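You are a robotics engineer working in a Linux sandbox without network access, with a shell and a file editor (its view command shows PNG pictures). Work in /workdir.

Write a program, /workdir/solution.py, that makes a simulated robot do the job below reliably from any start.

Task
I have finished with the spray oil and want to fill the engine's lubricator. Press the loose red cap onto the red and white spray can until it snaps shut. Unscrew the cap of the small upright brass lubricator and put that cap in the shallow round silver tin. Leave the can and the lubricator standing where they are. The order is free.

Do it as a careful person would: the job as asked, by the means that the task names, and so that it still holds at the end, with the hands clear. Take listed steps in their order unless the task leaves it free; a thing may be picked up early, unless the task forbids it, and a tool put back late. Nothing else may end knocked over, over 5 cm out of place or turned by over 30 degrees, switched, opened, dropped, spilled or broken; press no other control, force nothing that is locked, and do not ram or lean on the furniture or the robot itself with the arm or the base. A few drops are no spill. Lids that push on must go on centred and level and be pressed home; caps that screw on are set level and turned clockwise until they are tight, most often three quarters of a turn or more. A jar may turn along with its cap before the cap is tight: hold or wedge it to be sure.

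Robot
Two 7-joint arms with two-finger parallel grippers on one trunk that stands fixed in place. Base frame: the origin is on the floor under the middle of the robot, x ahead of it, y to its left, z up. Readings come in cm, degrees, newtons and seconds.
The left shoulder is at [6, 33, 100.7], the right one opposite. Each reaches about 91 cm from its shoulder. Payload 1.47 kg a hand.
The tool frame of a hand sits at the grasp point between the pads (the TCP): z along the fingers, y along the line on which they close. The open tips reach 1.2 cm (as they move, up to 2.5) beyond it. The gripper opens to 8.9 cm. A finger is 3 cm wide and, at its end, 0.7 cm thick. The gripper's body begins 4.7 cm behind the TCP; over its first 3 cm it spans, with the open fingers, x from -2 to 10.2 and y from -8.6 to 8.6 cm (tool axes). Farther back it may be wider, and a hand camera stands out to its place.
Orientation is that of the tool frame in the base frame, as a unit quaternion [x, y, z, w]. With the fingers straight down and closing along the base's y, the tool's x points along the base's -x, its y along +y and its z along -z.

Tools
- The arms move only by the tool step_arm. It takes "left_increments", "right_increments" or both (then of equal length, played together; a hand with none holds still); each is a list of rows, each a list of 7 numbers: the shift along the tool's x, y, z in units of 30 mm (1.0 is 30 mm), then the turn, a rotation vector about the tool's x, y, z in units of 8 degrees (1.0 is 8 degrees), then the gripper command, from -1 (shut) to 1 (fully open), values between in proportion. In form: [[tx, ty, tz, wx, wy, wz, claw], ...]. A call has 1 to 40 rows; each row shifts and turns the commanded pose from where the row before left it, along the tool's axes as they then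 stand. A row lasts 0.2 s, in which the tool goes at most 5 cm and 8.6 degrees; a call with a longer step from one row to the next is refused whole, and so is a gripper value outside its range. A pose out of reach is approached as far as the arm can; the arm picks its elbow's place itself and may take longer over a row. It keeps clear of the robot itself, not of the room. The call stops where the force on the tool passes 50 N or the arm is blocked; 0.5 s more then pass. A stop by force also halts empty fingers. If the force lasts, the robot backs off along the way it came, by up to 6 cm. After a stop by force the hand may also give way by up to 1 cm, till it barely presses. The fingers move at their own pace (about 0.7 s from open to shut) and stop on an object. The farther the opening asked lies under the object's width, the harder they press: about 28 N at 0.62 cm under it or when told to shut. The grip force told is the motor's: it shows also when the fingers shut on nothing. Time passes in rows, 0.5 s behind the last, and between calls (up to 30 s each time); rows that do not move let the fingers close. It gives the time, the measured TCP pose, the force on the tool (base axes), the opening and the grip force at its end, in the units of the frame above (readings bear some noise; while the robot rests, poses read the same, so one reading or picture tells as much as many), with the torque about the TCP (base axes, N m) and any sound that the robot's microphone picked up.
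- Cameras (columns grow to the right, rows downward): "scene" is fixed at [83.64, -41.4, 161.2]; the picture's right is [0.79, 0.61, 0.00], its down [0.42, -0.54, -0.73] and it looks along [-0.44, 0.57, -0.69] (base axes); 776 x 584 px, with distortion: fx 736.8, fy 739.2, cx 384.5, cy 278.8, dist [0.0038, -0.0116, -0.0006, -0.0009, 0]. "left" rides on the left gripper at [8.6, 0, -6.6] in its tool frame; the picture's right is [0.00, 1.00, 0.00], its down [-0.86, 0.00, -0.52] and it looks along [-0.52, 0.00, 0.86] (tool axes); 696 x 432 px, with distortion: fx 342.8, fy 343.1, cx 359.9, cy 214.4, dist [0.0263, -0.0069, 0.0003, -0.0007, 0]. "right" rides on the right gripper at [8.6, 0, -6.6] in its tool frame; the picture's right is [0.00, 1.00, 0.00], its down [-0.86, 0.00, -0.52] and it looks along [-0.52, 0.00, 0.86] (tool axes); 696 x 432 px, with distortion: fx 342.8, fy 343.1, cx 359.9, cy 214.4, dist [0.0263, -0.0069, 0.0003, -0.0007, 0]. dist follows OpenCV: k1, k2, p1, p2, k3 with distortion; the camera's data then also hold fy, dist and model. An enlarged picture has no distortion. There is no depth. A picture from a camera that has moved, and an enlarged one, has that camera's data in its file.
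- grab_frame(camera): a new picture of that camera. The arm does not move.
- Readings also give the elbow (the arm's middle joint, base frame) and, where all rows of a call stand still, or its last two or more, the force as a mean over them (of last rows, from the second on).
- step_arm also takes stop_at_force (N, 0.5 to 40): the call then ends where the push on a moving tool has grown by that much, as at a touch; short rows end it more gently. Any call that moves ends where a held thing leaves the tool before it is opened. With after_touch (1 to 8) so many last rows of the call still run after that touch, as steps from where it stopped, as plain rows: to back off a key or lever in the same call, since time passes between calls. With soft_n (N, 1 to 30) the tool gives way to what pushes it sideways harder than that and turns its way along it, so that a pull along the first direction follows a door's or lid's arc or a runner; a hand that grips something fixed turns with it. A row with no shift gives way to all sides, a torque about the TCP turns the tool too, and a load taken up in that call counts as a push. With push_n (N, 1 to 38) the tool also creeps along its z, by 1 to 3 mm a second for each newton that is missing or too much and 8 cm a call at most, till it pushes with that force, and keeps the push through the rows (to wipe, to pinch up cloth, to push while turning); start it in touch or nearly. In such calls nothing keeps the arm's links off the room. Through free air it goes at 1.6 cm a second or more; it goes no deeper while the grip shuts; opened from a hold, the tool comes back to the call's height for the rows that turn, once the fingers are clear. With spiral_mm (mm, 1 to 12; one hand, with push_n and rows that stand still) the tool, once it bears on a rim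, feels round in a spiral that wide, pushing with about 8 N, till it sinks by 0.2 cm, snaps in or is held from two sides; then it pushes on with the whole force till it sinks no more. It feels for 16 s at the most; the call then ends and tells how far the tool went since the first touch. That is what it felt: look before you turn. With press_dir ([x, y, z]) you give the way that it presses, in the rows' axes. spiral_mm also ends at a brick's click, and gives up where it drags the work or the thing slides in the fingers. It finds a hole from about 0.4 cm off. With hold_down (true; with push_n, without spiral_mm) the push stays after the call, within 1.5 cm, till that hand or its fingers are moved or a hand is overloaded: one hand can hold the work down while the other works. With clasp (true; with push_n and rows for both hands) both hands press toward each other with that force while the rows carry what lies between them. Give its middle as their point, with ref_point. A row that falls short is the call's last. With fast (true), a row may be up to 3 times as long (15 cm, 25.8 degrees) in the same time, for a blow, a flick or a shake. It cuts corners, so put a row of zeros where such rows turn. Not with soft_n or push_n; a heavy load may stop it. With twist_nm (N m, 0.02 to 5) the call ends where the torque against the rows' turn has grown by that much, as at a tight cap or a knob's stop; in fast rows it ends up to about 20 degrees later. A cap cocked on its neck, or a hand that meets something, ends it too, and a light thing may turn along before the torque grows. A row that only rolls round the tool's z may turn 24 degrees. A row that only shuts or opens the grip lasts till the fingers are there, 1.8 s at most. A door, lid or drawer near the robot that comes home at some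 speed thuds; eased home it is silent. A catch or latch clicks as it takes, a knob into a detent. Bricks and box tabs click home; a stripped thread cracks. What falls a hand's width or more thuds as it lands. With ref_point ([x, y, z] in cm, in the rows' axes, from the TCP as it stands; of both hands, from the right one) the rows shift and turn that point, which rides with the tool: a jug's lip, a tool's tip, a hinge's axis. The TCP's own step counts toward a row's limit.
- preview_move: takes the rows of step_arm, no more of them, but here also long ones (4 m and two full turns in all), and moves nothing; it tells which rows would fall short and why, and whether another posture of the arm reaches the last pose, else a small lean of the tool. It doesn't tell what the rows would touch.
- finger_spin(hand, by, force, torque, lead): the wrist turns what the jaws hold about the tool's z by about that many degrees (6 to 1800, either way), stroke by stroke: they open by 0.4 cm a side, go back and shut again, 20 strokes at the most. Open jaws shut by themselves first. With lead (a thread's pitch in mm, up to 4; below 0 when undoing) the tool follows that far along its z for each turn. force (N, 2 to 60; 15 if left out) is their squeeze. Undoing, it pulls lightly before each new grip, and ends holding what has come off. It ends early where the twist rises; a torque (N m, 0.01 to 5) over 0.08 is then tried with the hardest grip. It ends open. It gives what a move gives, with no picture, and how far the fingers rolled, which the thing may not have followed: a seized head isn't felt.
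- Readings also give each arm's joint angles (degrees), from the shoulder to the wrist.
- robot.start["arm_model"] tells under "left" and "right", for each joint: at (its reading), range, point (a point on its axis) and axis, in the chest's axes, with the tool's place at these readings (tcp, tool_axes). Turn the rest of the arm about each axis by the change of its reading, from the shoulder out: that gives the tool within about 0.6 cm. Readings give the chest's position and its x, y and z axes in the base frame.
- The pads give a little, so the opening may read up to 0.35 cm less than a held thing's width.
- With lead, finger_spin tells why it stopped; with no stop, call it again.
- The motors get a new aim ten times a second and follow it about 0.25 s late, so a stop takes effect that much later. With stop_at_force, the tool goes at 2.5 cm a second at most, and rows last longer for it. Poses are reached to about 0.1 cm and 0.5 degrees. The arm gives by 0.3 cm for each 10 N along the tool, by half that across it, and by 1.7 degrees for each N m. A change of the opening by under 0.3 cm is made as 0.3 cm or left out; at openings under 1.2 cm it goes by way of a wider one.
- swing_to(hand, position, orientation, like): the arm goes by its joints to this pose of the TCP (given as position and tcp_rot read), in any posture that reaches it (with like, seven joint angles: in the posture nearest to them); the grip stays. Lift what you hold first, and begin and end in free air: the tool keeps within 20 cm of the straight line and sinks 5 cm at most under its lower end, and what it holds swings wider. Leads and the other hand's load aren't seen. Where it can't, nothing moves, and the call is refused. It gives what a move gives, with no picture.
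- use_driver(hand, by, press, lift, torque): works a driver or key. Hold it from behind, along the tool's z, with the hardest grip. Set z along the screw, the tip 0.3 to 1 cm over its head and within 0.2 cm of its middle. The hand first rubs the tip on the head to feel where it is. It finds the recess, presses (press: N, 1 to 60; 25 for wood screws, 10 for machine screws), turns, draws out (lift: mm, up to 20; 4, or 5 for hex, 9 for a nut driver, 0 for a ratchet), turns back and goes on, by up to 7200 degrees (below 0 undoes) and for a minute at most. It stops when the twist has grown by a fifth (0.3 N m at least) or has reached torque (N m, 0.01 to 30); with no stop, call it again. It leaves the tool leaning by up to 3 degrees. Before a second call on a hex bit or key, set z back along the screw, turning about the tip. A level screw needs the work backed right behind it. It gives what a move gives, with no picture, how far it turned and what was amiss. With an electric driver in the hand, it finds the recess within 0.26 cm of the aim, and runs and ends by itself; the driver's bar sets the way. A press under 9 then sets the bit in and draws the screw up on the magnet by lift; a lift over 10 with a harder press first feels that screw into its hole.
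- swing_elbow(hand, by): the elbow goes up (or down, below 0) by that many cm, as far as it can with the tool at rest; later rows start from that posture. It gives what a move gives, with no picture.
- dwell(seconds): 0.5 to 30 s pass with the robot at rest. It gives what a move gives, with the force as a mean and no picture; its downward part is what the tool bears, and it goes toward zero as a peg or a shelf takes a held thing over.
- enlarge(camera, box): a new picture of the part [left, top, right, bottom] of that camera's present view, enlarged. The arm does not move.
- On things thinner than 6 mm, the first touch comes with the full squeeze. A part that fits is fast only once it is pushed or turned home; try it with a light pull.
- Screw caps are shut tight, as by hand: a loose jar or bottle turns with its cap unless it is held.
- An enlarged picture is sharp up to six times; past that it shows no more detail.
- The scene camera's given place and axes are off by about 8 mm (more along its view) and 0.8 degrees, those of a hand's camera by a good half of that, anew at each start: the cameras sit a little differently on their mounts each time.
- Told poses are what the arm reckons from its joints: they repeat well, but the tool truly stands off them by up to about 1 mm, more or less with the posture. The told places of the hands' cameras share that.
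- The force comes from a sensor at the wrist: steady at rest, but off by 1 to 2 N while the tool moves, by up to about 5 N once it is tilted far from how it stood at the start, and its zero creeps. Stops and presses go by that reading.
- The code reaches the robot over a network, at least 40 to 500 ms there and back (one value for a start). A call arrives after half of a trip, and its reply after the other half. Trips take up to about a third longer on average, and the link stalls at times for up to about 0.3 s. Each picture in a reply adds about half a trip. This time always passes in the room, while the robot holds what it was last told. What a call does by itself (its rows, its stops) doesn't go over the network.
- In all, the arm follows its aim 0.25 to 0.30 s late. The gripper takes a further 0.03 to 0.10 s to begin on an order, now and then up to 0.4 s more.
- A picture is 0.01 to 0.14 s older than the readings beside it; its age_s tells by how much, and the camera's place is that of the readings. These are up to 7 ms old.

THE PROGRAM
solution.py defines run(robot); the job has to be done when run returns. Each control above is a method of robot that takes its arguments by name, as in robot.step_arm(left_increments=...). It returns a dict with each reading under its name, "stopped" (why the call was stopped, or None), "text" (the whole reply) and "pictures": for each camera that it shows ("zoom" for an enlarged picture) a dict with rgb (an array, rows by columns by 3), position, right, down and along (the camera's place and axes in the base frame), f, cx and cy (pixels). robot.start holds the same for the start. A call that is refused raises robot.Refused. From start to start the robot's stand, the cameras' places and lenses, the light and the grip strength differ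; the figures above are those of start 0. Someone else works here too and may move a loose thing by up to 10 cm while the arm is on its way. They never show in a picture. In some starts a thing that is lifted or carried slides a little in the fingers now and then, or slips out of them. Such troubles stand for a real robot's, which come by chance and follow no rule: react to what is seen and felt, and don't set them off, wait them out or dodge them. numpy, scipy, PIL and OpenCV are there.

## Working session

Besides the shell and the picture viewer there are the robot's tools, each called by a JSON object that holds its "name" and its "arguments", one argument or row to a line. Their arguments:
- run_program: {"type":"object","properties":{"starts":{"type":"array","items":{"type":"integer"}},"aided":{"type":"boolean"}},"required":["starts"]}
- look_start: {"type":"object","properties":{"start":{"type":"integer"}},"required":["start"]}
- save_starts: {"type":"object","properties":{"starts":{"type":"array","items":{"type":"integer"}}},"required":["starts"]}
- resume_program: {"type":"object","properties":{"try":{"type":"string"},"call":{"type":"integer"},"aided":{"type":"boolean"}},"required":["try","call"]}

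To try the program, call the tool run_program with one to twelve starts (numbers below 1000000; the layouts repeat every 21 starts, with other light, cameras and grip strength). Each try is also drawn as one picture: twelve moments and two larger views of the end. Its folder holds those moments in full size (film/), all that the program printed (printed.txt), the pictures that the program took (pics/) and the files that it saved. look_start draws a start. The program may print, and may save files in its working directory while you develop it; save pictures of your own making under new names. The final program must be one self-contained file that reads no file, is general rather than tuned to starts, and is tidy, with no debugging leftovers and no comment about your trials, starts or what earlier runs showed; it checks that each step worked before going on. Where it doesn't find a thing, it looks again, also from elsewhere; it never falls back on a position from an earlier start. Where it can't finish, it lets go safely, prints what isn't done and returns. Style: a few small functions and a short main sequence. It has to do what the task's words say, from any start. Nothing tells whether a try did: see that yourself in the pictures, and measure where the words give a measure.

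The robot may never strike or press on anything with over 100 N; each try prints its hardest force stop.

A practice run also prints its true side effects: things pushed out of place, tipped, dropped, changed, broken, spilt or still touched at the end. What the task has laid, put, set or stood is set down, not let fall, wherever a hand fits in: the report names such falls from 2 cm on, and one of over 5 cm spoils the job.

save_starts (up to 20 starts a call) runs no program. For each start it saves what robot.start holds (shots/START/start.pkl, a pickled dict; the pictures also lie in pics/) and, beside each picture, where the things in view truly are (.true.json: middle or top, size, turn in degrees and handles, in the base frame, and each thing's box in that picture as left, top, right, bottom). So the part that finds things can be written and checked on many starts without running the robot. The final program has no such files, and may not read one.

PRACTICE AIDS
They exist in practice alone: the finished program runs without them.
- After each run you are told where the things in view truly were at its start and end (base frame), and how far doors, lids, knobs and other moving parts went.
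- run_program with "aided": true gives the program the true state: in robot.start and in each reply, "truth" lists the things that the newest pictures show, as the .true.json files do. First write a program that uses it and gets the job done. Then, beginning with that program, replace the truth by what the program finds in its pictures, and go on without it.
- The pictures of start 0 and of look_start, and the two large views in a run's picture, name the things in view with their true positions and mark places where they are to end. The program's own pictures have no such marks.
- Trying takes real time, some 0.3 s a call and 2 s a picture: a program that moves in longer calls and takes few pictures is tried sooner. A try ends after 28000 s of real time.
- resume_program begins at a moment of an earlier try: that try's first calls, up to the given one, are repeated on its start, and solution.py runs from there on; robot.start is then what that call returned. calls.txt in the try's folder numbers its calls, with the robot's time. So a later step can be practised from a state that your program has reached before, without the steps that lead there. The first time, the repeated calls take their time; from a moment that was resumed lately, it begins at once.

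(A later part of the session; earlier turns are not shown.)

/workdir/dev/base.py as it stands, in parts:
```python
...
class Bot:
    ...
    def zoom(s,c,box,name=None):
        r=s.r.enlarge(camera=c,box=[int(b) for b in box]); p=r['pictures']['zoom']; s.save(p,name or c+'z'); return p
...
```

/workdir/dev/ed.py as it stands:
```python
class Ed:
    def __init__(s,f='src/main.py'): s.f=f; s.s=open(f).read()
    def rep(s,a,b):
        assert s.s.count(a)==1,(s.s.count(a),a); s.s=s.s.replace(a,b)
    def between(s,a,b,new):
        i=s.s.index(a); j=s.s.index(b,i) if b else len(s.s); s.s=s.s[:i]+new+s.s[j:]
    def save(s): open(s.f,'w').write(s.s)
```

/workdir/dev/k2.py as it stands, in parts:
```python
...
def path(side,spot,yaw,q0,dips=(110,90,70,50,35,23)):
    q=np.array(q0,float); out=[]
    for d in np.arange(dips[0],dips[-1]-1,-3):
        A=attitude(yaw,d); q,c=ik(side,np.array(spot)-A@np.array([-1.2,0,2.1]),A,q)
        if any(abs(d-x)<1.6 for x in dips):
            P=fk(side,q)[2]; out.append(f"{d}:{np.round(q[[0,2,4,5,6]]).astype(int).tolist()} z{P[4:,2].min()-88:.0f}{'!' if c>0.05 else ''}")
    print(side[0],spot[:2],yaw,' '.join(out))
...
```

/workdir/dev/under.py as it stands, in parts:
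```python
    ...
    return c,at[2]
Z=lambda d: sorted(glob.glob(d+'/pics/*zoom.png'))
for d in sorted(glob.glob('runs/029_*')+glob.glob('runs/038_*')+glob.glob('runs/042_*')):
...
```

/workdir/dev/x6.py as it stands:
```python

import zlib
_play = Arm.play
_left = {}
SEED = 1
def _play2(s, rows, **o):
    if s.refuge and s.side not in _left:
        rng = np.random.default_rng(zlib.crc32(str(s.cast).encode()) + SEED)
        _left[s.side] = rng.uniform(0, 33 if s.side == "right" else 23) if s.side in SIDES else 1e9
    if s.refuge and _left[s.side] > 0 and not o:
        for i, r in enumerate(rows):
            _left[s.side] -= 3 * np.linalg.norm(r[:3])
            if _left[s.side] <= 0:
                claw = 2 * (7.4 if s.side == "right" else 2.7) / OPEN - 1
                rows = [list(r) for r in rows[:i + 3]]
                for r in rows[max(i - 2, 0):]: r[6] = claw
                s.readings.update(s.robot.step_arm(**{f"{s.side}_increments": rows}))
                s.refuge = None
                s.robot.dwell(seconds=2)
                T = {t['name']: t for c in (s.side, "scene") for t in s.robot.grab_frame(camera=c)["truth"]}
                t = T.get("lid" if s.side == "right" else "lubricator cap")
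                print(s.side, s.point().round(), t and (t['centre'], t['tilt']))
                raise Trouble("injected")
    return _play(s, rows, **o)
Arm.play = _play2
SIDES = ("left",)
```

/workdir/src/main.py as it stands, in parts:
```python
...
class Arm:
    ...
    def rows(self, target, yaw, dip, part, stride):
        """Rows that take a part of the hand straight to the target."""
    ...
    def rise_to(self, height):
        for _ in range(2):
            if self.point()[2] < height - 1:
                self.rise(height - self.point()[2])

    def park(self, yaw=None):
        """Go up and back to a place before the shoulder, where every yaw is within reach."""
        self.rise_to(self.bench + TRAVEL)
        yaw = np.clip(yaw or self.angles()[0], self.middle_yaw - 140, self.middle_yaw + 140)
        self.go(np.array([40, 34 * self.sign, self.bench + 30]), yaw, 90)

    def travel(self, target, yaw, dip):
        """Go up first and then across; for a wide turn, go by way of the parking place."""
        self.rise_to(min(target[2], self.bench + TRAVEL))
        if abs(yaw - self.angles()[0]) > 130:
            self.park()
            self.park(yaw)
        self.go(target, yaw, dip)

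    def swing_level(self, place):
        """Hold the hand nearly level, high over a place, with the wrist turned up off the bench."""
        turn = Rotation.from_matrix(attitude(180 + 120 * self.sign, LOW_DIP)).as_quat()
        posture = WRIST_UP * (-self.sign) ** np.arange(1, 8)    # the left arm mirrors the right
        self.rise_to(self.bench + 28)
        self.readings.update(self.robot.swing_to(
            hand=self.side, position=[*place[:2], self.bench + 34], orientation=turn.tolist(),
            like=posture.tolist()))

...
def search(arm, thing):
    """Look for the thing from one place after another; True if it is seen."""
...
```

{"name": "resume_program", "arguments": {
  "try": "041_start5",
  "call": 233
}}

```text
start 5: the program ran to its end; ended at 506 s after 104 calls; force stops 0; side effects: none; picture: runs/051_start5/film.png
truly, at the start (base frame, cm): penetrating oil can middle [62.5, -5.0, 96.1], turned -90.0 degrees; brass lubricator middle [62.5, 14.4, 89.7], turned -90.0 degrees; lubricator cap middle [62.5, 15.0, 91.8], turned -90.0 degrees
truly, at the end (base frame, cm): penetrating oil can middle [62.4, -5.1, 96.1], turned -90.0 degrees; brass lubricator middle [62.5, 14.5, 89.7], turned -97.0 degrees; lid middle [62.4, -5.1, 103.3], turned -90.0 degrees
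[ 60.9  25.6 111. ] q[ 36.   2. -33.  96.  12.  66. 145.] elbow[ 12.  32. 130.] wrist[ 47.2  29.9 132.5] ax6[ 0.   1.  -0.2] tcp[ 60.9  25.7 111. ]
[65.1 23.8 90.6] q[ -70.   58.   76.  122.   33.   16. -107.] elbow[ 19.  55. 115.] wrist[ 47.9  39.1 102.4] ax6[-0.5  0.2 -0.9] tcp[65.1 23.9 90.6]
[66.8 20.8 90.9] q[  5.  51.  23.  53. -30.  95. -35.] elbow[ 31.  29. 115.] wrist[ 64.4  16.4 116.2] ax6[0.4 0.9 0.2] tcp[66.8 20.8 90.9]
[65.1 23.7 91. ] q[ -70.   57.   76.  122.   33.   16. -107.] elbow[ 19.  55. 115.] wrist[ 47.9  39.  102.8] ax6[-0.4  0.2 -0.9] tcp[65.1 23.8 91. ]
Trouble: the fingers missed the lubricator's cap
```

```bash
cd /workdir && cut -c1-150 runs/051_start5/log.txt | grep -v "^[0-9]* \(search\|locate\|withdraw\)" | tail -36; ls runs/051_start5/pics | tail -22
```

```text
402 grip l n1 [ 60.9  25.6 111. ] [505. 108.] F[-0.8, 0.2, 0.7] Mz0.01 g3.36 J145  snap 
403 turn_over l n2 [ 60.9  25.7 116. ] [505. 108.] F[-0.8, 0.6, 0.5] Mz0.0 g3.36 J146  snap 
410 turn_over l n8 [65.2 23.5 96.5] [300.  23.] F[-0.7, 0.1, 1.1] Mz0.06 g3.36 J-102  snap 
416 turn_over l n25 [65.1 23.8 90.6] [300.  23.] F[-0.8, 0.6, 0.6] Mz0.06 g3.36 J-107  snap 
417 grip l n1 [65.2 23.9 90.6] [300.  23.] F[-0.7, 0.3, 0.7] Mz0.07 g1.99 J-107  snap 
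418 turn_over l n1 [65.1 23.9 93.1] [300.  23.] F[-0.6, 0.9, 0.2] Mz0.02 g1.99 J-105  snap 
421 turn_over l n13 [66.9 20.8 92.2] [300. 110.] F[-0.8, 0.3, 0.6] Mz-0.03 g1.99 J-36  snap 
423 turn_over l n11 [66.8 20.8 90.9] [300. 110.] F[-1.0, 0.5, 1.3] Mz-0.04 g1.99 J-35 STOP stopped in row 7 (left hand): the force on the tool changed
424 grip l n1 [66.8 20.8 90.9] [300. 110.] F[-0.9, 0.3, 0.9] Mz-0.03 g3.39 J-35  snap 
426 turn_over l n8 [66.7 20.9 99.5] [300. 110.] F[-1.3, 0.7, 1.3] Mz-0.05 g3.39 J-44  snap 
427 turn_over l n5 [66.7 20.9 99.7] [300. 110.] F[-1.0, 0.6, 0.8] Mz-0.03 g3.39 J-44  snap 
432 turn_over l n8 [65.2 23.6 97. ] [300.  23.] F[-0.6, 0.7, 0.5] Mz0.04 g3.39 J-100  snap 
437 turn_over l n25 [65.1 23.7 91. ] [300.  23.] F[-0.7, 0.3, 0.6] Mz0.07 g3.39 J-107  snap 
439 grip l n1 [65.1 23.7 91. ] [300.  23.] F[-0.7, 0.5, 0.8] Mz0.06 g0.0 J-107  snap 
440 grip l n1 [65.1 23.7 91. ] [300.  23.] F[-0.7, 0.4, 0.7] Mz0.06 g1.99 J-107  snap 
446 grip r n1 [ 40. -34. 118.] [61. 90.] F[-0.3, -0.1, -0.5] Mz0.0 g8.89 J-54  snap 
   measure lubricator's cap [1.0, 0.53] True [67.  20.8 88. ] 11 misfit 0.035
   measure tin [0.95] True [74.6 21.  88. ] 0 misfit 0.035
   measure lubricator's cap [1.0, 0.43] True [67.  20.8 88. ] 60 misfit 0.036
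   measure lubricator's cap [1.0, 0.38] True [67.  20.8 88. ] 6 misfit 0.036
   measure lubricator's cap [] False [67.  20.8 88. ] 60 misfit 0.036
474 grip l n1 [ 62.   24.2 111. ] [505. 108.] F[-0.7, 0.4, 0.7] Mz0.01 g3.39 J145  snap 
475 pick_up_brass_cap l n2 [ 65.7  21.7 108.6] [505. 108.] F[-0.8, 0.7, 0.6] Mz0.0 g3.39 J144  snap | o F[-0.1, 0.0, -0.8] g8.89 z117.97
478 pick_up_brass_cap l n5 [66.4 21.1 93.2] [505. 108.] F[-0.8, 0.5, 0.6] Mz0.01 g3.39 J136  snap | o F[-0.3, -0.1, -0.8] g8.89 z117.97
483 pick_up_brass_cap l n24 [66.4 21.2 88. ] [505. 108.] F[-1.1, 0.4, 1.2] Mz0.01 g3.39 J133 STOP stopped in row 24 (left hand): the force on the tool
484 pick_up_brass_cap l n1 [66.4 21.2 88. ] [505. 108.] F[-0.8, 0.7, 0.6] Mz0.0 g3.39 J133  snap | o F[-0.5, -0.1, -0.6] g8.89 z117.97
485 grip l n1 [66.9 20.8 90.9] [505. 108.] F[-0.7, 0.7, 0.6] Mz-0.01 g1.99 J133  snap 
486 pick_up_brass_cap l n2 [66.3 21.2 94.1] [505. 108.] F[-0.7, 0.4, 0.3] Mz0.0 g1.99 J137  snap | o F[-0.5, -0.2, -0.7] g8.89 z117.97
488 lay_in_tin l n3 [74.  21.5 90.5] [505. 108.] F[-1.1, 0.5, 1.2] Mz0.02 g1.99 J134  snap | o F[-0.4, 0.0, -0.6] g8.89 z117.97
491 lay_in_tin l n12 [74.  21.4 88.1] [505. 108.] F[-0.9, 1.0, 1.5] Mz-0.01 g1.99 J132 STOP stopped in row 12 (left hand): the force on the tool chang
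492 grip l n1 [74.6 21.  91. ] [505. 108.] F[-0.7, 0.6, 0.6] Mz0.0 g2.55 J132  snap 
493 grip r n1 [ 40. -34. 118.] [61. 90.] F[-0.7, 0.0, -0.7] Mz0.0 g8.89 J-54  snap 
   measure tin [0.97] True [74.8 20.9 88. ] 0 misfit 0.036
   measure lubricator's cap [1.0] True [74.8 21.  88. ] 12 misfit 0.071
502 grip l n1 [ 69.6  24.3 111. ] [505. 108.] F[-0.9, 0.5, 0.8] Mz0.01 g4.55 J138  snap 
505 grip r n1 [ 40. -34. 118.] [61. 90.] F[-0.6, 0.1, -0.7] Mz0.0 g8.89 J-54  snap 
343_zoom.json
343_zoom.png
349_left.json
349_left.png
350_zoom.json
350_zoom.png
352_left.json
352_left.png
353_zoom.json
353_zoom.png
355_left.json
355_left.png
356_zoom.json
356_zoom.png
372_left.json
372_left.png
373_zoom.json
373_zoom.png
375_left.json
375_left.png
376_zoom.json
376_zoom.png
```

```bash
cd /workdir && python3 - <<'EOF'
import sys; sys.path.insert(0,'dev')
from ed import Ed
e=Ed()
e.rep('''        self.rise_to(self.bench + 28)
''','''        self.park()
''')
e.save()
e=Ed('dev/x6.py')
e.rep('else 23)','else 14)')
e.rep('SIDES = ("left",)','SIDES = ("left", "right")')
e.rep('SEED = 1','SEED = 2')
e.save()
EOF
cat src/main.py dev/x6.py src/dbg.py > solution.py
```

```text
(no output)
```

{"name": "run_program", "arguments": {
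  "starts": [0,1,2,3,4,5,6,7,8,9,10,11],
  "aided": true
}}

```text
start 0: the program ran to its end; ended at 1449 s after 849 calls; force stops 0; side effects: none; picture: runs/052_start0/film.png
truly, at the start (base frame, cm): penetrating oil can middle [57.5, -5.0, 96.1], turned -90.0 degrees; brass lubricator middle [57.5, 14.4, 89.7], turned -90.0 degrees; lid middle [59.0, -17.0, 90.3], turned -90.0 degrees; lubricator cap middle [57.5, 15.0, 91.8], turned -90.0 degrees
truly, at the end (base frame, cm): penetrating oil can middle [57.5, -5.0, 96.1], turned -90.0 degrees; brass lubricator middle [69.0, 20.8, 89.8], turned 174.0 degrees; lid middle [57.5, -5.0, 103.3], turned -91.0 degrees; lubricator cap middle [69.5, 20.8, 92.0], turned -154.0 degrees; brass pump eccentric middle [71.0, -23.6, 89.0], turned 60.0 degrees; pump strap cap middle [71.0, -23.5, 88.4], turned -124.0 degrees; nut tin middle [69.8, 20.5, 88.8], turned -91.0 degrees
right [ 59. -17. 104.] ([59.0, -16.9, 90.3], 0)
Trouble: injected
left [61. 17. 95.] ([57.9, 15.1, 91.9], 0)
Trouble: injected
Trouble: the lubricator's cap is not to be seen
Trouble: the lubricator's cap is not to be seen
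Trouble: the lubricator cannot be measured
Trouble: the lubricator cannot be measured
Trouble: the right fingers did not touch down where they should
Trouble: the lubricator cannot be measured
Trouble: the lubricator's cap is not to be seen
Not done: the lubricator's cap is not in the tin

start 1: the program ran to its end; ended at 1219 s after 607 calls; force stops 0; side effects: crankshaft tipped; crankshaft on the floor; strap cap on the floor; strap rod on the floor; strap nut1 on the floor; bigend cap on the floor; picture: runs/052_start1/film.png
truly, at the start (base frame, cm): penetrating oil can middle [57.5, 0.0, 96.1], turned -90.0 degrees; brass lubricator middle [57.5, 19.4, 89.7], turned -90.0 degrees; lid middle [59.0, -12.0, 90.3], turned -90.0 degrees; lubricator cap middle [57.5, 20.0, 91.8], turned -90.0 degrees
truly, at the end (base frame, cm): penetrating oil can middle [57.5, 0.0, 96.1], turned -90.0 degrees; brass lubricator middle [57.3, 19.6, 89.7], turned -111.0 degrees; lid middle [50.3, -11.5, 91.2], turned -54.0 degrees; lubricator cap middle [69.2, 26.6, 88.6], turned 2.0 degrees; nut tin middle [69.4, 26.3, 88.8], turned -87.0 degrees; 5 BA spanner middle [70.0, -33.0, 88.1], turned -20.0 degrees; 7 BA spanner middle [70.5, -36.5, 88.1], turned -8.0 degrees; oil brush middle [60.5, -58.5, 88.5], turned -78.0 degrees
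truly, parts that move: oil can pump slides from 0 (shut) to 11 (open) mm: -0 at the start, -0 to -0 on the way, -0 at the end; pump strap liner turns from 0 (shut) to 360 (open) degrees: 0 at the start, 0 to 0 on the way, 0 at the end; big end liner turns from 0 (shut) to 360 (open) degrees: 0 at the start, 0 to 173.5 on the way, 122.3 at the end; strap liner turns from 0 (shut) to 360 (open) degrees: -53.9 at the start, -72 to -41.7 on the way, -53.8 at the end
right [ 57.  -0. 111.] ([50.3, -11.5, 91.2], 90)
Trouble: injected
Trouble: the red cap is not seen on the can
Trouble: the red cap is not seen on the can
Trouble: the red cap is not seen on the can
Trouble: the red cap is not seen on the can
Trouble: the red cap is not seen on the can
Trouble: the red cap is not seen on the can
Trouble: the red cap is not seen on the can
Not done: the red cap is not snapped onto the spray can
left [61. 22. 95.] ([57.5, 20.1, 91.9], 1)
Trouble: injected
Trouble: the left fingers did not touch down where they should

start 2: the program ran to its end; ended at 638 s after 372 calls; force stops 0; side effects: none; picture: runs/052_start2/film.png
truly, at the start (base frame, cm): penetrating oil can middle [62.5, -5.0, 96.1], turned -90.0 degrees; brass lubricator middle [62.5, 14.4, 89.7], turned -90.0 degrees; lubricator cap middle [62.5, 15.0, 91.8], turned -90.0 degrees
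truly, at the end (base frame, cm): penetrating oil can middle [62.5, -5.0, 96.1], turned -90.0 degrees; brass lubricator middle [62.5, 14.6, 89.7], turned -97.0 degrees; lid middle [62.5, -5.0, 103.3], turned 2.0 degrees
truly, parts that move: pump strap liner turns from 0 (shut) to 360 (open) degrees: 0 at the start, 0 to 0 on the way, 0 at the end
right [ 62.  -5. 111.] ([47.8, -14.9, 90.3], 180)
Trouble: injected
left [74. 21. 93.] ([66.3, 26.1, 88.5], 0)
Trouble: injected

start 3: the program ran to its end; ended at 823 s after 533 calls; force stops 0; side effects: brass oiler/cap tipped; picture: runs/052_start3/film.png
truly, at the start (base frame, cm): penetrating oil can middle [57.5, -5.0, 96.1], turned -90.0 degrees; brass lubricator middle [57.5, 14.4, 89.7], turned -90.0 degrees; lubricator cap middle [57.5, 15.0, 91.8], turned -90.0 degrees; lid middle [59.0, -17.0, 90.3], turned -90.0 degrees
truly, at the end (base frame, cm): penetrating oil can middle [57.4, -5.1, 96.1], turned -90.0 degrees; brass lubricator middle [57.4, 14.8, 89.7], turned -96.0 degrees; lubricator cap middle [59.5, 25.9, 88.5], turned 140.0 degrees; lid middle [57.4, -5.1, 103.3], turned -91.0 degrees; nut tin middle [69.5, 21.0, 88.8], turned -90.0 degrees; 5 BA spanner middle [70.0, -38.0, 88.1], turned -20.0 degrees; 7 BA spanner middle [70.5, -41.5, 88.1], turned -8.0 degrees; brass pump eccentric middle [71.0, -23.6, 89.0], turned 60.0 degrees; pump strap cap middle [71.0, -23.5, 88.4], turned -124.0 degrees; second connecting rod middle [75.3, 31.1, 89.0], turned -76.0 degrees
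truly, parts that move: pump strap liner turns from 0 (shut) to 360 (open) degrees: 0 at the start, 0 to 0 on the way, 0 at the end
right [ 59. -17. 108.] ([58.9, -17.0, 90.3], 0)
Trouble: injected
left [61. 17. 95.] ([69.1, 15.6, 88.5], 180)
Trouble: injected
Trouble: a thing has slipped out of the fingers
Trouble: a thing has slipped out of the fingers
Trouble: the left arm cannot reach [61. 23. 90.]
Trouble: the tin is not to be seen
Trouble: the tin is not to be seen
Trouble: the tin is not to be seen
Trouble: the tin is not to be seen
Not done: the lubricator's cap is not in the tin

start 4: the program ran to its end; ended at 437 s after 314 calls; force stops 0; side effects: none; picture: runs/052_start4/film.png
truly, at the start (base frame, cm): penetrating oil can middle [57.5, 0.0, 96.1], turned -90.0 degrees; brass lubricator middle [57.5, 19.4, 89.7], turned -90.0 degrees; lid middle [59.0, -12.0, 90.3], turned -90.0 degrees; lubricator cap middle [57.5, 20.0, 91.8], turned -90.0 degrees
truly, at the end (base frame, cm): penetrating oil can middle [57.4, 0.0, 96.1], turned -90.0 degrees; brass lubricator middle [57.5, 19.8, 89.7], turned -96.0 degrees; lid middle [57.4, 0.0, 103.3], turned -91.0 degrees; lubricator cap middle [69.4, 25.9, 88.6], turned -11.0 degrees; 5 BA spanner middle [70.0, -33.0, 88.1], turned -20.0 degrees; nut tin middle [69.5, 25.9, 88.8], turned -90.0 degrees; 7 BA spanner middle [70.5, -36.5, 88.1], turned -8.0 degrees; oil brush middle [60.5, -58.5, 88.5], turned -78.0 degrees; second big end nut middle [73.9, 38.3, 88.9], turned -76.0 degrees
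right [ 59. -12. 101.] ([59.0, -11.9, 90.3], 0)
Trouble: injected
left [69. 26. 93.] ([60.4, 29.0, 88.5], 0)
Trouble: injected

start 5: the program ran to its end; ended at 1424 s after 682 calls; force stops 2, the hardest at 66 N; side effects: none; picture: runs/052_start5/film.png
truly, at the start (base frame, cm): penetrating oil can middle [62.5, -5.0, 96.1], turned -90.0 degrees; brass lubricator middle [62.5, 14.4, 89.7], turned -90.0 degrees; lubricator cap middle [62.5, 15.0, 91.8], turned -90.0 degrees
truly, at the end (base frame, cm): penetrating oil can middle [62.5, -5.1, 96.1], turned -90.0 degrees; brass lubricator middle [62.6, 14.7, 89.7], turned -104.0 degrees; lid middle [62.5, -5.1, 103.4], turned -96.0 degrees; lubricator cap middle [62.7, 15.3, 91.8], turned -104.0 degrees; pump strap nut middle [75.3, -21.9, 88.4], turned -123.0 degrees; brass pump eccentric middle [76.0, -23.6, 89.0], turned 60.0 degrees; connecting rod middle [76.5, 1.5, 89.0], turned -119.0 degrees; pump strap cap middle [76.0, -23.5, 88.4], turned -124.0 degrees; pump eccentric rod middle [77.6, -20.7, 88.4], turned -120.0 degrees; pump strap nut middle [77.8, -23.2, 88.4], turned -123.0 degrees; big end cap middle [79.4, -0.1, 89.3], turned -119.0 degrees; crankshaft middle [80.0, 3.5, 89.9], turned -119.0 degrees; strap cap middle [81.0, 7.0, 89.7], turned -119.0 degrees
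truly, parts that move: pump strap liner turns from 0 (shut) to 360 (open) degrees: 0 at the start, 0 to 0 on the way, 0 at the end
right [ 63.  -5. 111.] ([56.6, -11.0, 90.3], 0)
Trouble: injected
Trouble: the spray can is not to be seen
Trouble: the left fingers did not touch down where they should
left [62. 15. 97.] ([62.6, 15.2, 91.8], 0)
Trouble: injected
Trouble: the left arm cannot reach [74. 21. 91.]
Trouble: the left arm cannot reach [74. 22. 91.]
Trouble: the left arm was stopped in row 4 (left hand): the force on the tool passed its limit at 55 N (the readings are from after the stop) (hand on the other arm); the commanded pose is now the measured one
Trouble: the left arm was stopped in row 5 (left hand): the force on the tool passed its limit at 66 N (the readings are from after the stop) (hand on the other arm); the commanded pose is now the measured one
Trouble: the left arm cannot reach [74. 21. 91.]
Not done: the lubricator's cap is not in the tin

start 6: the program ran to its end; ended at 1709 s after 887 calls; force stops 0; side effects: none; picture: runs/052_start6/film.png
truly, at the start (base frame, cm): penetrating oil can middle [57.5, -5.0, 96.1], turned -90.0 degrees; brass lubricator middle [57.5, 14.4, 89.7], turned -90.0 degrees; lid middle [59.0, -17.0, 90.3], turned -90.0 degrees; lubricator cap middle [57.5, 15.0, 91.8], turned -90.0 degrees
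truly, at the end (base frame, cm): penetrating oil can middle [57.5, -5.0, 96.1], turned -90.0 degrees; brass lubricator middle [69.9, 20.7, 89.8], turned -39.0 degrees; lid middle [57.5, -5.0, 103.3], turned -92.0 degrees; lubricator cap middle [69.5, 21.1, 92.0], turned -11.0 degrees; 5 BA spanner middle [70.0, -38.0, 88.1], turned -20.0 degrees; 7 BA spanner middle [70.5, -41.5, 88.1], turned -8.0 degrees; brass pump eccentric middle [71.0, -23.6, 89.0], turned 60.0 degrees; pump strap cap middle [71.0, -23.5, 88.4], turned -124.0 degrees; nut tin middle [69.5, 21.0, 88.8], turned -90.0 degrees
truly, parts that move: strap liner turns from 0 (shut) to 360 (open) degrees: 0 at the start, 0 to 0 on the way, 0 at the end; pump strap liner turns from 0 (shut) to 360 (open) degrees: 0 at the start, 0 to 0 on the way, 0 at the end; big end liner turns from 0 (shut) to 360 (open) degrees: 0 at the start, 0 to 0 on the way, 0 at the end
right [ 58.  -8. 111.] ([58.8, -16.8, 90.3], 0)
Trouble: injected
left [63. 18. 95.] ([57.6, 15.4, 91.9], 1)
Trouble: injected
Trouble: the lubricator's cap cannot be measured
Trouble: the lubricator's cap is not to be seen
Trouble: the lubricator's cap is not to be seen
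Trouble: the lubricator is not to be seen
Trouble: the lubricator's cap cannot be measured
Trouble: the lubricator's cap is not to be seen
Trouble: the lubricator is not to be seen
Not done: the lubricator's cap is not in the tin

start 7: the program ran to its end; ended at 493 s after 341 calls; force stops 0; side effects: brass oiler/cap tipped; picture: runs/052_start7/film.png
truly, at the start (base frame, cm): penetrating oil can middle [57.5, 0.0, 96.1], turned -90.0 degrees; brass lubricator middle [57.5, 19.4, 89.7], turned -90.0 degrees; lubricator cap middle [57.5, 20.0, 91.8], turned -90.0 degrees; lid middle [59.0, -12.0, 90.3], turned -90.0 degrees
truly, at the end (base frame, cm): penetrating oil can middle [57.5, 0.0, 96.1], turned -90.0 degrees; brass lubricator middle [57.2, 20.3, 89.7], turned -99.0 degrees; lid middle [57.5, 0.0, 103.3], turned -91.0 degrees; lubricator cap middle [69.3, 26.3, 89.1], turned 56.0 degrees; 5 BA spanner middle [70.0, -33.0, 88.1], turned -20.0 degrees; nut tin middle [69.5, 26.0, 88.8], turned -90.0 degrees; 7 BA spanner middle [70.5, -36.5, 88.1], turned -8.0 degrees; oil brush middle [60.5, -58.5, 88.5], turned -78.0 degrees; second big end nut middle [73.9, 38.3, 88.9], turned -76.0 degrees
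right [ 59. -12. 111.] ([59.2, -12.2, 90.3], 0)
Trouble: injected
left [64. 24. 95.] ([58.3, 20.8, 91.9], 0)
Trouble: injected
Trouble: the fingers missed the lubricator's cap

start 8: the program ran to its end; ended at 691 s after 415 calls; force stops 0; side effects: none; picture: runs/052_start8/film.png
truly, at the start (base frame, cm): penetrating oil can middle [62.5, -5.0, 96.1], turned -90.0 degrees; brass lubricator middle [62.5, 14.4, 89.7], turned -90.0 degrees; lid middle [64.0, -17.0, 90.3], turned -90.0 degrees; lubricator cap middle [62.5, 15.0, 91.8], turned -90.0 degrees
truly, at the end (base frame, cm): penetrating oil can middle [62.5, -4.9, 96.1], turned -90.0 degrees; brass lubricator middle [62.7, 14.7, 89.7], turned -102.0 degrees; lid middle [62.5, -4.9, 103.3], turned -91.0 degrees
truly, parts that move: pump strap liner turns from 0 (shut) to 360 (open) degrees: 0 at the start, 0 to 0 on the way, 0 at the end
right [ 64. -17. 111.] ([64.0, -16.8, 90.3], 0)
Trouble: injected
left [68. 18. 95.] ([62.7, 15.0, 92.0], 1)
Trouble: injected
Trouble: the lubricator's cap cannot be measured

start 9: the program ran to its end; ended at 494 s after 314 calls; force stops 0; side effects: none; picture: runs/052_start9/film.png
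truly, at the start (base frame, cm): penetrating oil can middle [57.5, -5.0, 96.1], turned -90.0 degrees; brass lubricator middle [57.5, 14.4, 89.7], turned -90.0 degrees; lubricator cap middle [57.5, 15.0, 91.8], turned -90.0 degrees; lid middle [59.0, -17.0, 90.3], turned -90.0 degrees
truly, at the end (base frame, cm): penetrating oil can middle [57.5, -5.1, 96.1], turned -89.0 degrees; brass lubricator middle [57.6, 14.8, 89.7], turned -98.0 degrees; lid middle [57.5, -5.1, 103.3], turned -96.0 degrees; 5 BA spanner middle [70.0, -38.0, 88.1], turned -20.0 degrees; 7 BA spanner middle [70.5, -41.5, 88.1], turned -8.0 degrees; lubricator cap middle [69.4, 20.8, 88.6], turned -5.0 degrees; brass pump eccentric middle [71.0, -23.6, 89.0], turned 60.0 degrees; pump strap cap middle [71.0, -23.5, 88.4], turned -124.0 degrees; nut tin middle [69.5, 20.9, 88.8], turned -90.0 degrees; second big end nut middle [73.9, 33.3, 88.9], turned -76.0 degrees
truly, parts that move: pump strap liner turns from 0 (shut) to 360 (open) degrees: 0 at the start, 0 to 0 on the way, 0 at the end
right [ 58.  -5. 111.] ([59.1, -16.9, 90.3], 0)
Trouble: injected
left [65. 19. 94.] ([58.3, 18.5, 88.5], 0)
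Trouble: injected

start 10: the program ran to its end; ended at 640 s after 479 calls; force stops 0; side effects: brass oiler/cap tipped; picture: runs/052_start10/film.png
truly, at the start (base frame, cm): penetrating oil can middle [57.5, 0.0, 96.1], turned -90.0 degrees; brass lubricator middle [57.5, 19.4, 89.7], turned -90.0 degrees; lid middle [59.0, -12.0, 90.3], turned -90.0 degrees; lubricator cap middle [57.5, 20.0, 91.8], turned -90.0 degrees
truly, at the end (base frame, cm): penetrating oil can middle [57.5, 0.0, 96.1], turned -90.0 degrees; brass lubricator middle [57.8, 19.5, 89.7], turned -96.0 degrees; lubricator cap middle [60.2, 29.2, 88.5], turned 160.0 degrees; lid middle [57.5, 0.0, 103.3], turned -91.0 degrees; nut tin middle [69.5, 26.1, 88.8], turned -91.0 degrees; 5 BA spanner middle [70.0, -33.0, 88.1], turned -20.0 degrees; 7 BA spanner middle [70.5, -36.5, 88.1], turned -8.0 degrees; oil brush middle [60.5, -58.5, 88.5], turned -78.0 degrees; second connecting rod middle [75.3, 36.1, 89.0], turned -76.0 degrees
truly, parts that move: pump strap liner turns from 0 (shut) to 360 (open) degrees: 0 at the start, 0 to 0 on the way, 0 at the end
right [ 59. -12. 104.] ([59.0, -11.9, 90.3], 0)
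Trouble: injected
left [70. 26. 93.] ([65.2, 24.2, 88.4], 180)
Trouble: injected
Trouble: the fingers missed the lubricator's cap
Trouble: the tin is not to be seen
Trouble: the tin is not to be seen
Trouble: the tin is not to be seen
Trouble: the tin is not to be seen
Trouble: the tin is not to be seen
Trouble: the tin is not to be seen
Not done: the lubricator's cap is not in the tin

start 11: the program ran to its end; ended at 914 s after 552 calls; force stops 0; side effects: lubricant can/cap on the floor; picture: runs/052_start11/film.png
truly, at the start (base frame, cm): penetrating oil can middle [62.5, -5.0, 96.1], turned -90.0 degrees; brass lubricator middle [62.5, 14.4, 89.7], turned -90.0 degrees; lubricator cap middle [62.5, 15.0, 91.8], turned -90.0 degrees; lid middle [64.0, -17.0, 90.3], turned -90.0 degrees
truly, at the end (base frame, cm): penetrating oil can middle [62.5, -5.0, 96.1], turned -90.0 degrees; brass lubricator middle [63.0, 14.5, 89.7], turned -97.0 degrees
truly, parts that move: pump strap liner turns from 0 (shut) to 360 (open) degrees: 0 at the start, 0 to 0 on the way, 0 at the end
right [ 63.  -5. 111.] None
Trouble: injected
Trouble: the red cap is not seen on the can
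Trouble: the red cap is not seen on the can
Trouble: the red cap is not seen on the can
Trouble: the red cap is not seen on the can
Trouble: the red cap is not seen on the can
Trouble: the red cap is not seen on the can
Trouble: the red cap is not seen on the can
Not done: the red cap is not snapped onto the spray can
left [74. 21. 93.] ([65.6, 21.2, 88.5], 180)
Trouble: injected
Trouble: a thing has slipped out of the fingers
Trouble: the fingers missed the lubricator's cap
```

```bash
cd /workdir && cat > dev/lg.sh <<'EOF'
#!/bin/bash
# lg.sh RUNDIR FROM TO : compact log between two times
awk -v a=$2 -v b=$3 '{ if ($1+0>0) t=$1+0; if (t>=a && t<=b) print }' runs/$1/log.txt | grep -v "^[0-9]* \(search\|locate\|withdraw\|comes_loose\|is_open\)" | sed -e 's/Mz[^ ]* //; s/  */ /g; s/stopped in row//; s/(left hand)//; s/(right hand)//; s/thud//g; s/snap//' | cut -c1-${W:-110} | awk '{k=$2 $3; if ($1=="measure" && k==p && $0 ~ /False/) {n++; next} if ($2=="unscrew" && $2==q) {u++; if (u>5) next} else u=0; p=($0 ~ /False/)?k:""; q=$2; print}'
EOF
chmod +x dev/lg.sh; grep -n dwell runs/052_start0/calls.txt; dev/lg.sh 052_start0 370 1500 | head -120
```

```text
40:40 56.4 s dwell
265:265 369.5 s dwell
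 measure lubricator's cap [0.74, 0.59] True [58.13 15.04 88.02] -20 misfit 0.272
 measure tin [0.98] True [69.7 20.85 88.02] 0 misfit 0.272
 measure lubricator's cap [0.78, 0.53] False [58.13 15.04 88.02] -20 misfit 0.388
 measure lubricator's cap [0.72, 0.59] True [58.11 15.02 88.02] 297 misfit 0.275
 measure lubricator's cap [0.72, 0.6] False [58.11 15.02 88.02] 297 misfit 0.402
 measure lubricator's cap [0.72, 0.59] True [58.12 15.06 88.02] 111 misfit 0.276
 measure lubricator's cap [0.72, 0.59] False [58.12 15.06 88.02] 111 misfit 0.507
 measure lubricator's cap [0.72, 0.6] True [58.13 15.02 88.02] 8 misfit 0.273
 measure lubricator's cap [0.67, 0.65] True [58.2 15.08 88.02] 186 misfit 0.287
 measure lubricator's cap [0.78, 0.53] False [58.2 15.08 88.02] 186 misfit 0.468
 measure lubricator's cap [0.72, 0.59] True [58.13 15.01 88.02] 0 misfit 0.278
 measure tin [0.97] True [69.73 20.84 88.02] 0 misfit 0.278
 measure lubricator's cap [0.78, 0.53] False [58.13 15.01 88.02] 0 misfit 0.408
 measure lubricator's cap [0.72, 0.59] True [58.12 15.04 88.02] 247 misfit 0.283
 measure lubricator's cap [0.72, 0.59] False [58.12 15.04 88.02] 247 misfit 0.422
 measure lubricator's cap [0.75, 0.59] True [58.14 15.01 88.02] 281 misfit 0.271
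 measure lubricator's cap [0.72, 0.59] False [58.14 15.01 88.02] 281 misfit 0.526
 measure lubricator's cap [0.75, 0.59] True [58.12 15.03 88.02] 68 misfit 0.274
 measure lubricator's cap [0.66, 0.65] True [58.18 15.07 88.02] 63 misfit 0.286
 measure lubricator's cap [0.78, 0.53, 0.31] False [58.18 15.07 88.02] 63 misfit 0.718
 measure lubricator's cap [0.72, 0.59] True [58.15 15.02 88.02] 32 misfit 0.277
 measure lubricator's cap [0.72, 0.6, 0.3] False [58.15 15.02 88.02] 32 misfit 0.790
 measure lubricator's cap [0.72, 0.59] True [58.11 15.01 88.02] -76 misfit 0.278
 measure lubricator's cap [0.72, 0.59] False [58.11 15.01 88.02] -76 misfit 0.532
 measure lubricator's cap [0.72, 0.59, 0.37] True [57.92 14.96 88.02] 143 misfit 0.296
 measure lubricator's cap [0.69, 0.65] True [58.21 15.11 88.02] 124 misfit 0.281
 measure lubricator's cap [0.51] False [58.18 15.07 88.02] 63 misfit 0.631
765 pick_up_brass_cap l n1 [ 58.9 17.61 109.76] [340. 104.] F[1.5, 0.1, 0.9] g3.4 J-13 | o F[0.0, -0.1, 1.0] g
768 pick_up_brass_cap l n8 [ 41.59 33.46 115.4 ] [340. 90.] F[1.5, 0.1, 0.4] g3.4 J1 | o F[0.2, -0.2, 0.8] g6.
774 pick_up_brass_cap l n20 [ 38.53 33.46 115.55] [205. 90.] F[1.8, 0.0, 0.6] g3.4 J-111 | o F[0.3, -0.1, 0.5]
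777 pick_up_brass_cap l n8 [ 56.82 14.46 108.51] [205. 108.] F[1.4, -0.2, 0.5] g3.4 J-103 | o F[0.0, 0.0, 0.8]
779 pick_up_brass_cap l n5 [57.43 14.64 93.3 ] [205. 108.] F[1.6, -0.4, 0.7] g3.4 J-94 | o F[0.4, -0.1, 0.9] g
785 pick_up_brass_cap l n24 [57.47 14.67 87.99] [205. 108.] F[1.5, 0.0, 1.0] g3.4 J-90 STOP  24 : the force on
786 pick_up_brass_cap l n1 [57.49 14.7 88.06] [205. 108.] F[1.5, -0.1, 0.8] g3.4 J-90 | o F[0.3, -0.1, 0.8] g6
788 pick_up_brass_cap l n1 [57.5 14.67 88.14] [205. 108.] F[1.7, -0.1, 3.3] g2.21 J-90 | o F[0.4, -0.1, 0.9] g
788 pick_up_brass_cap l n2 [57.41 14.73 94. ] [205. 108.] F[1.3, -0.1, 0.0] g2.21 J-95 | o F[0.3, -0.2, 0.9] g
797 lay_in_tin l n40 [68.35 20.73 90.71] [484. 108.] F[1.6, 0.0, -0.5] g2.21 J138 | o F[0.4, -0.1, 0.6] g6.19 
799 lay_in_tin l n3 [69.21 21.25 90.51] [505. 108.] F[1.7, -0.1, -0.3] g2.21 J161 | o F[0.1, -0.1, 0.6] g6.19 
802 lay_in_tin l n12 [69.04 21.29 88.22] [505. 108.] F[1.8, -0.1, 0.6] g2.21 J162 STOP  12 : the force on the 
803 lay_in_tin l n1 [69.03 21.29 88.21] [505. 108.] F[1.5, -0.2, 0.5] g2.86 J162 | o F[0.4, 0.1, 0.4] g6.19 z1
 measure tin [0.71] True [69.99 20.56 88.02] 0 misfit 0.631
 measure lubricator's cap [0.72, 0.59] False [69.73 20.84 88.02] 124 misfit 0.470
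 measure tin [0.72] True [70.03 20.64 88.02] 0 misfit 0.768
 measure lubricator [1.0] True [69.5 20.99 88.02] 9 misfit 0.090
 measure lubricator [1.0] False [69.5 20.99 88.02] 9 misfit 0.190
 measure lubricator [1.0] True [69.39 21.02 88.02] 174 misfit 0.061
 measure lubricator [1.0] False [69.39 21.02 88.02] 174 misfit 0.116
 measure lubricator [1.0] True [69.48 21.03 88.02] 174 misfit 0.067
 measure lubricator [1.0] False [69.48 21.03 88.02] 174 misfit 0.142
 measure lubricator [1.0] True [69.36 20.99 88.02] 173 misfit 0.057
 measure lubricator [1.0] False [69.36 20.99 88.02] 173 misfit 0.142
 measure lubricator [1.0] True [69.42 21.03 88.02] 174 misfit 0.058
 measure lubricator [1.0] False [69.42 21.03 88.02] 174 misfit 0.278
 measure lubricator [1.0] True [69.37 20.99 88.02] 174 misfit 0.064
 measure lubricator's cap [0.72, 0.59, 0.47] False [58. 15.05 88.02] 124 misfit 0.750
 measure tin [0.74] True [70.12 20.58 88.02] 0 misfit 1.013
 measure lubricator [1.0] False [69.37 20.99 88.02] 174 misfit 0.190
 measure lubricator [1.0] True [69.33 21. 88.02] 174 misfit 0.072
 measure lubricator [1.0] False [69.33 21. 88.02] 174 misfit 0.110
 measure lubricator [1.0] True [69.34 20.99 88.02] 174 misfit 0.061
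 measure lubricator [1.0] False [69.34 20.99 88.02] 174 misfit 0.140
 measure lubricator [1.0] True [69.41 21.02 88.02] 173 misfit 0.071
 measure lubricator [1.0] False [69.41 21.02 88.02] 173 misfit 0.250
 measure lubricator [1.0] True [69.41 21.03 88.02] 173 misfit 0.070
 measure lubricator [1.0] False [69.41 21.03 88.02] 173 misfit 0.275
 measure lubricator [1.0] True [69.37 21. 88.02] 174 misfit 0.062
 measure lubricator [1.0] False [69.37 21. 88.02] 174 misfit 0.282
 measure lubricator [0.31] False [69.37 21. 88.02] 174 misfit 0.624
 measure lubricator [1.0] False [69.37 21. 88.02] 174 misfit 0.138
 measure lubricator [1.0] True [69.38 21.04 88.02] 174 misfit 0.061
 measure lubricator's cap [0.72, 0.59, 0.45] False [69.37 20.99 88.02] 124 misfit 0.756
 measure tin [0.72] True [70.04 20.61 88.02] 0 misfit 0.762
 measure lubricator [1.0] False [69.38 21.04 88.02] 174 misfit 0.190
 measure lubricator [1.0] True [69.4 21.04 88.02] 174 misfit 0.064
 measure lubricator [1.0] True [69.61 20.97 88.02] 175 misfit 0.098
1205 take_cap_off l n8 [ 40.01 34.02 118.06] [435. 90.] F[1.5, 0.0, 0.7] g8.84 J61 
1206 hold_lubricator r n1 [ 40.72 -32.64 115.6 ] [62. 90.] F[1.0, 0.2, 0.2] g4.52 J[22, -23, -16, 103, -6, 100
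 measure spray can [1.0] True [57.47 -4.63 88.09] 139 misfit 0.001
1214 hold_lubricator r n6 [ 38.52 -33.25 115.57] [155. 90.] F[1.3, 0.6, 0.3] g4.52 J[34, -25, -24, 103, -10, 1
1220 hold_lubricator r n8 [ 70.7 21.46 113.86] [24. 23.] F[1.0, 0.5, 0.7] g4.52 J[73, 46, -47, 72, 17, 8, 17] 
1222 hold_lubricator r n6 [70.68 21.45 95.73] [24. 23.] F[0.7, 0.2, 0.2] g4.52 J[72, 59, -42, 81, 21, -11, 21]
1226 hold_lubricator r n24 [70.68 21.47 92.39] [24. 23.] F[1.4, 0.4, 1.6] g4.52 J[71, 63, -42, 80, 22, -14, 22
 measure lubricator's cap [0.72, 0.59, 0.42] False [69.38 21.04 88.02] 124 misfit 0.741
 measure tin [0.76] True [70.08 20.4 88.02] 0 misfit 0.765
 measure lubricator [1.0] False [69.61 20.97 88.02] 175 misfit 0.177
 measure lubricator [1.0] True [69.44 20.76 88.02] 173 misfit 0.066
 measure lubricator [1.0] False [69.44 20.76 88.02] 173 misfit 0.116
 measure lubricator [1.0] True [69.42 20.75 88.02] 173 misfit 0.067
 measure lubricator [1.0] False [69.42 20.75 88.02] 173 misfit 0.140
 measure lubricator [1.0] True [69.41 20.75 88.02] 173 misfit 0.071
 measure lubricator [1.0] False [69.41 20.75 88.02] 173 misfit 0.256
 measure lubricator [1.0] True [69.41 20.74 88.02] 173 misfit 0.066
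 measure lubricator [1.0] False [69.41 20.74 88.02] 173 misfit 0.280
 measure lubricator [1.0] True [69.46 20.76 88.02] 173 misfit 0.064
 measure lubricator [1.0] False [69.46 20.76 88.02] 173 misfit 0.281
 measure lubricator [1.0] True [69.47 20.79 88.02] 173 misfit 0.065
 measure lubricator's cap [0.72, 0.59, 0.45] False [69.61 20.97 88.02] 124 misfit 0.747
 measure lubricator's cap [0.72, 0.59, 0.39, 0.38] True [69.34 20.77 88.02] 15 misfit 0.293
 measure tin [0.76] True [70.1 20.28 88.02] 0 misfit 0.293
 measure lubricator's cap [0.72, 0.59] False [69.34 20.77 88.02] 15 misfit 0.465
```

```bash
cd /workdir && cat > dev/after.py <<'EOF'
"""after.py N RUNDIR... : the first N zooms after the last dwell"""
import sys,glob,cv2,numpy as np,re,os
N=int(sys.argv[1]); rows=[]
for d in sys.argv[2:]:
    d='runs/'+d; k=int([l for l in open(d+'/calls.txt') if 'dwell' in l][-1].split()[0])
    Z=[z for z in sorted(glob.glob(d+'/pics/*zoom.png')) if int(os.path.basename(z)[:3])>k][:N]; T=[]
    for z in Z:
        im=cv2.imread(z); h,w=im.shape[:2]; m=min(h,w); im=im[h//2-m//2:h//2+m//2,w//2-m//2:w//2+m//2]
        im=cv2.resize(im,(160,160),interpolation=cv2.INTER_AREA); cv2.putText(im,d.split('start')[1]+':'+os.path.basename(z)[:3],(2,12),0,.45,(255,0,0),1); T.append(im)
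    rows.append(np.hstack(T+[np.zeros((160,160,3),np.uint8)]*(N-len(T))))
cv2.imwrite('m.png',np.vstack(rows))
EOF
python3 dev/after.py 9 052_start0 052_start6 052_start7 052_start8 052_start5 052_start1
python3 - <<'EOF'
import glob,re,numpy as np
X=[]
for f in glob.glob('/workdir/runs/0[2-5]*/log.txt'):
    L=[l for l in open(f) if "measure lubricator's cap" in l and 'True' in l]
    for l in L:
        m=re.search(r"cap \[([\d.]+).*?True \[(.*?)\].*misfit ([\d.]+)",l)
        if m: X.append((float(m[3]),float(m[1]),f.split('/')[3],m[2]))
X.sort()
seen=set()
for x in X[::-1]:
    if x[2] not in seen and (x[0]>0.09 or x[1]<0.85): seen.add(x[2]); print(x)
print(len(X))
EOF
```

```text
(0.299, 0.74, '052_start5', '62.56 15.3  88.01')
(0.298, 0.72, '052_start8', '62.85 14.92 87.9 ')
(0.298, 0.71, '052_start6', '80.98  4.06 88.02')
(0.296, 0.72, '052_start0', '57.92 14.96 88.02')
(0.288, 0.72, '052_start1', '57.56 20.24 88.04')
(0.28, 0.65, '052_start7', '57.6  20.49 88.01')
(0.201, 1.0, '041_start7', '67.81 26.04 87.97')
(0.198, 1.0, '041_start9', '68.13 22.12 88.02')
(0.178, 1.0, '039_start8', '74.39 20.51 87.91')
(0.168, 0.77, '039_start4', '67.89 28.64 87.96')
(0.157, 1.0, '041_start8', '72.75 20.43 87.9 ')
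(0.133, 1.0, '041_start4', '68.39 27.39 87.93')
(0.05, 0.73, '052_start3', '59.53 26.07 88.  ')
(0.039, 0.51, '049_start5', '66.2 22.6 88. ')
(0.034, 0.84, '051_start5', '66.7 26.9 88. ')
290
```

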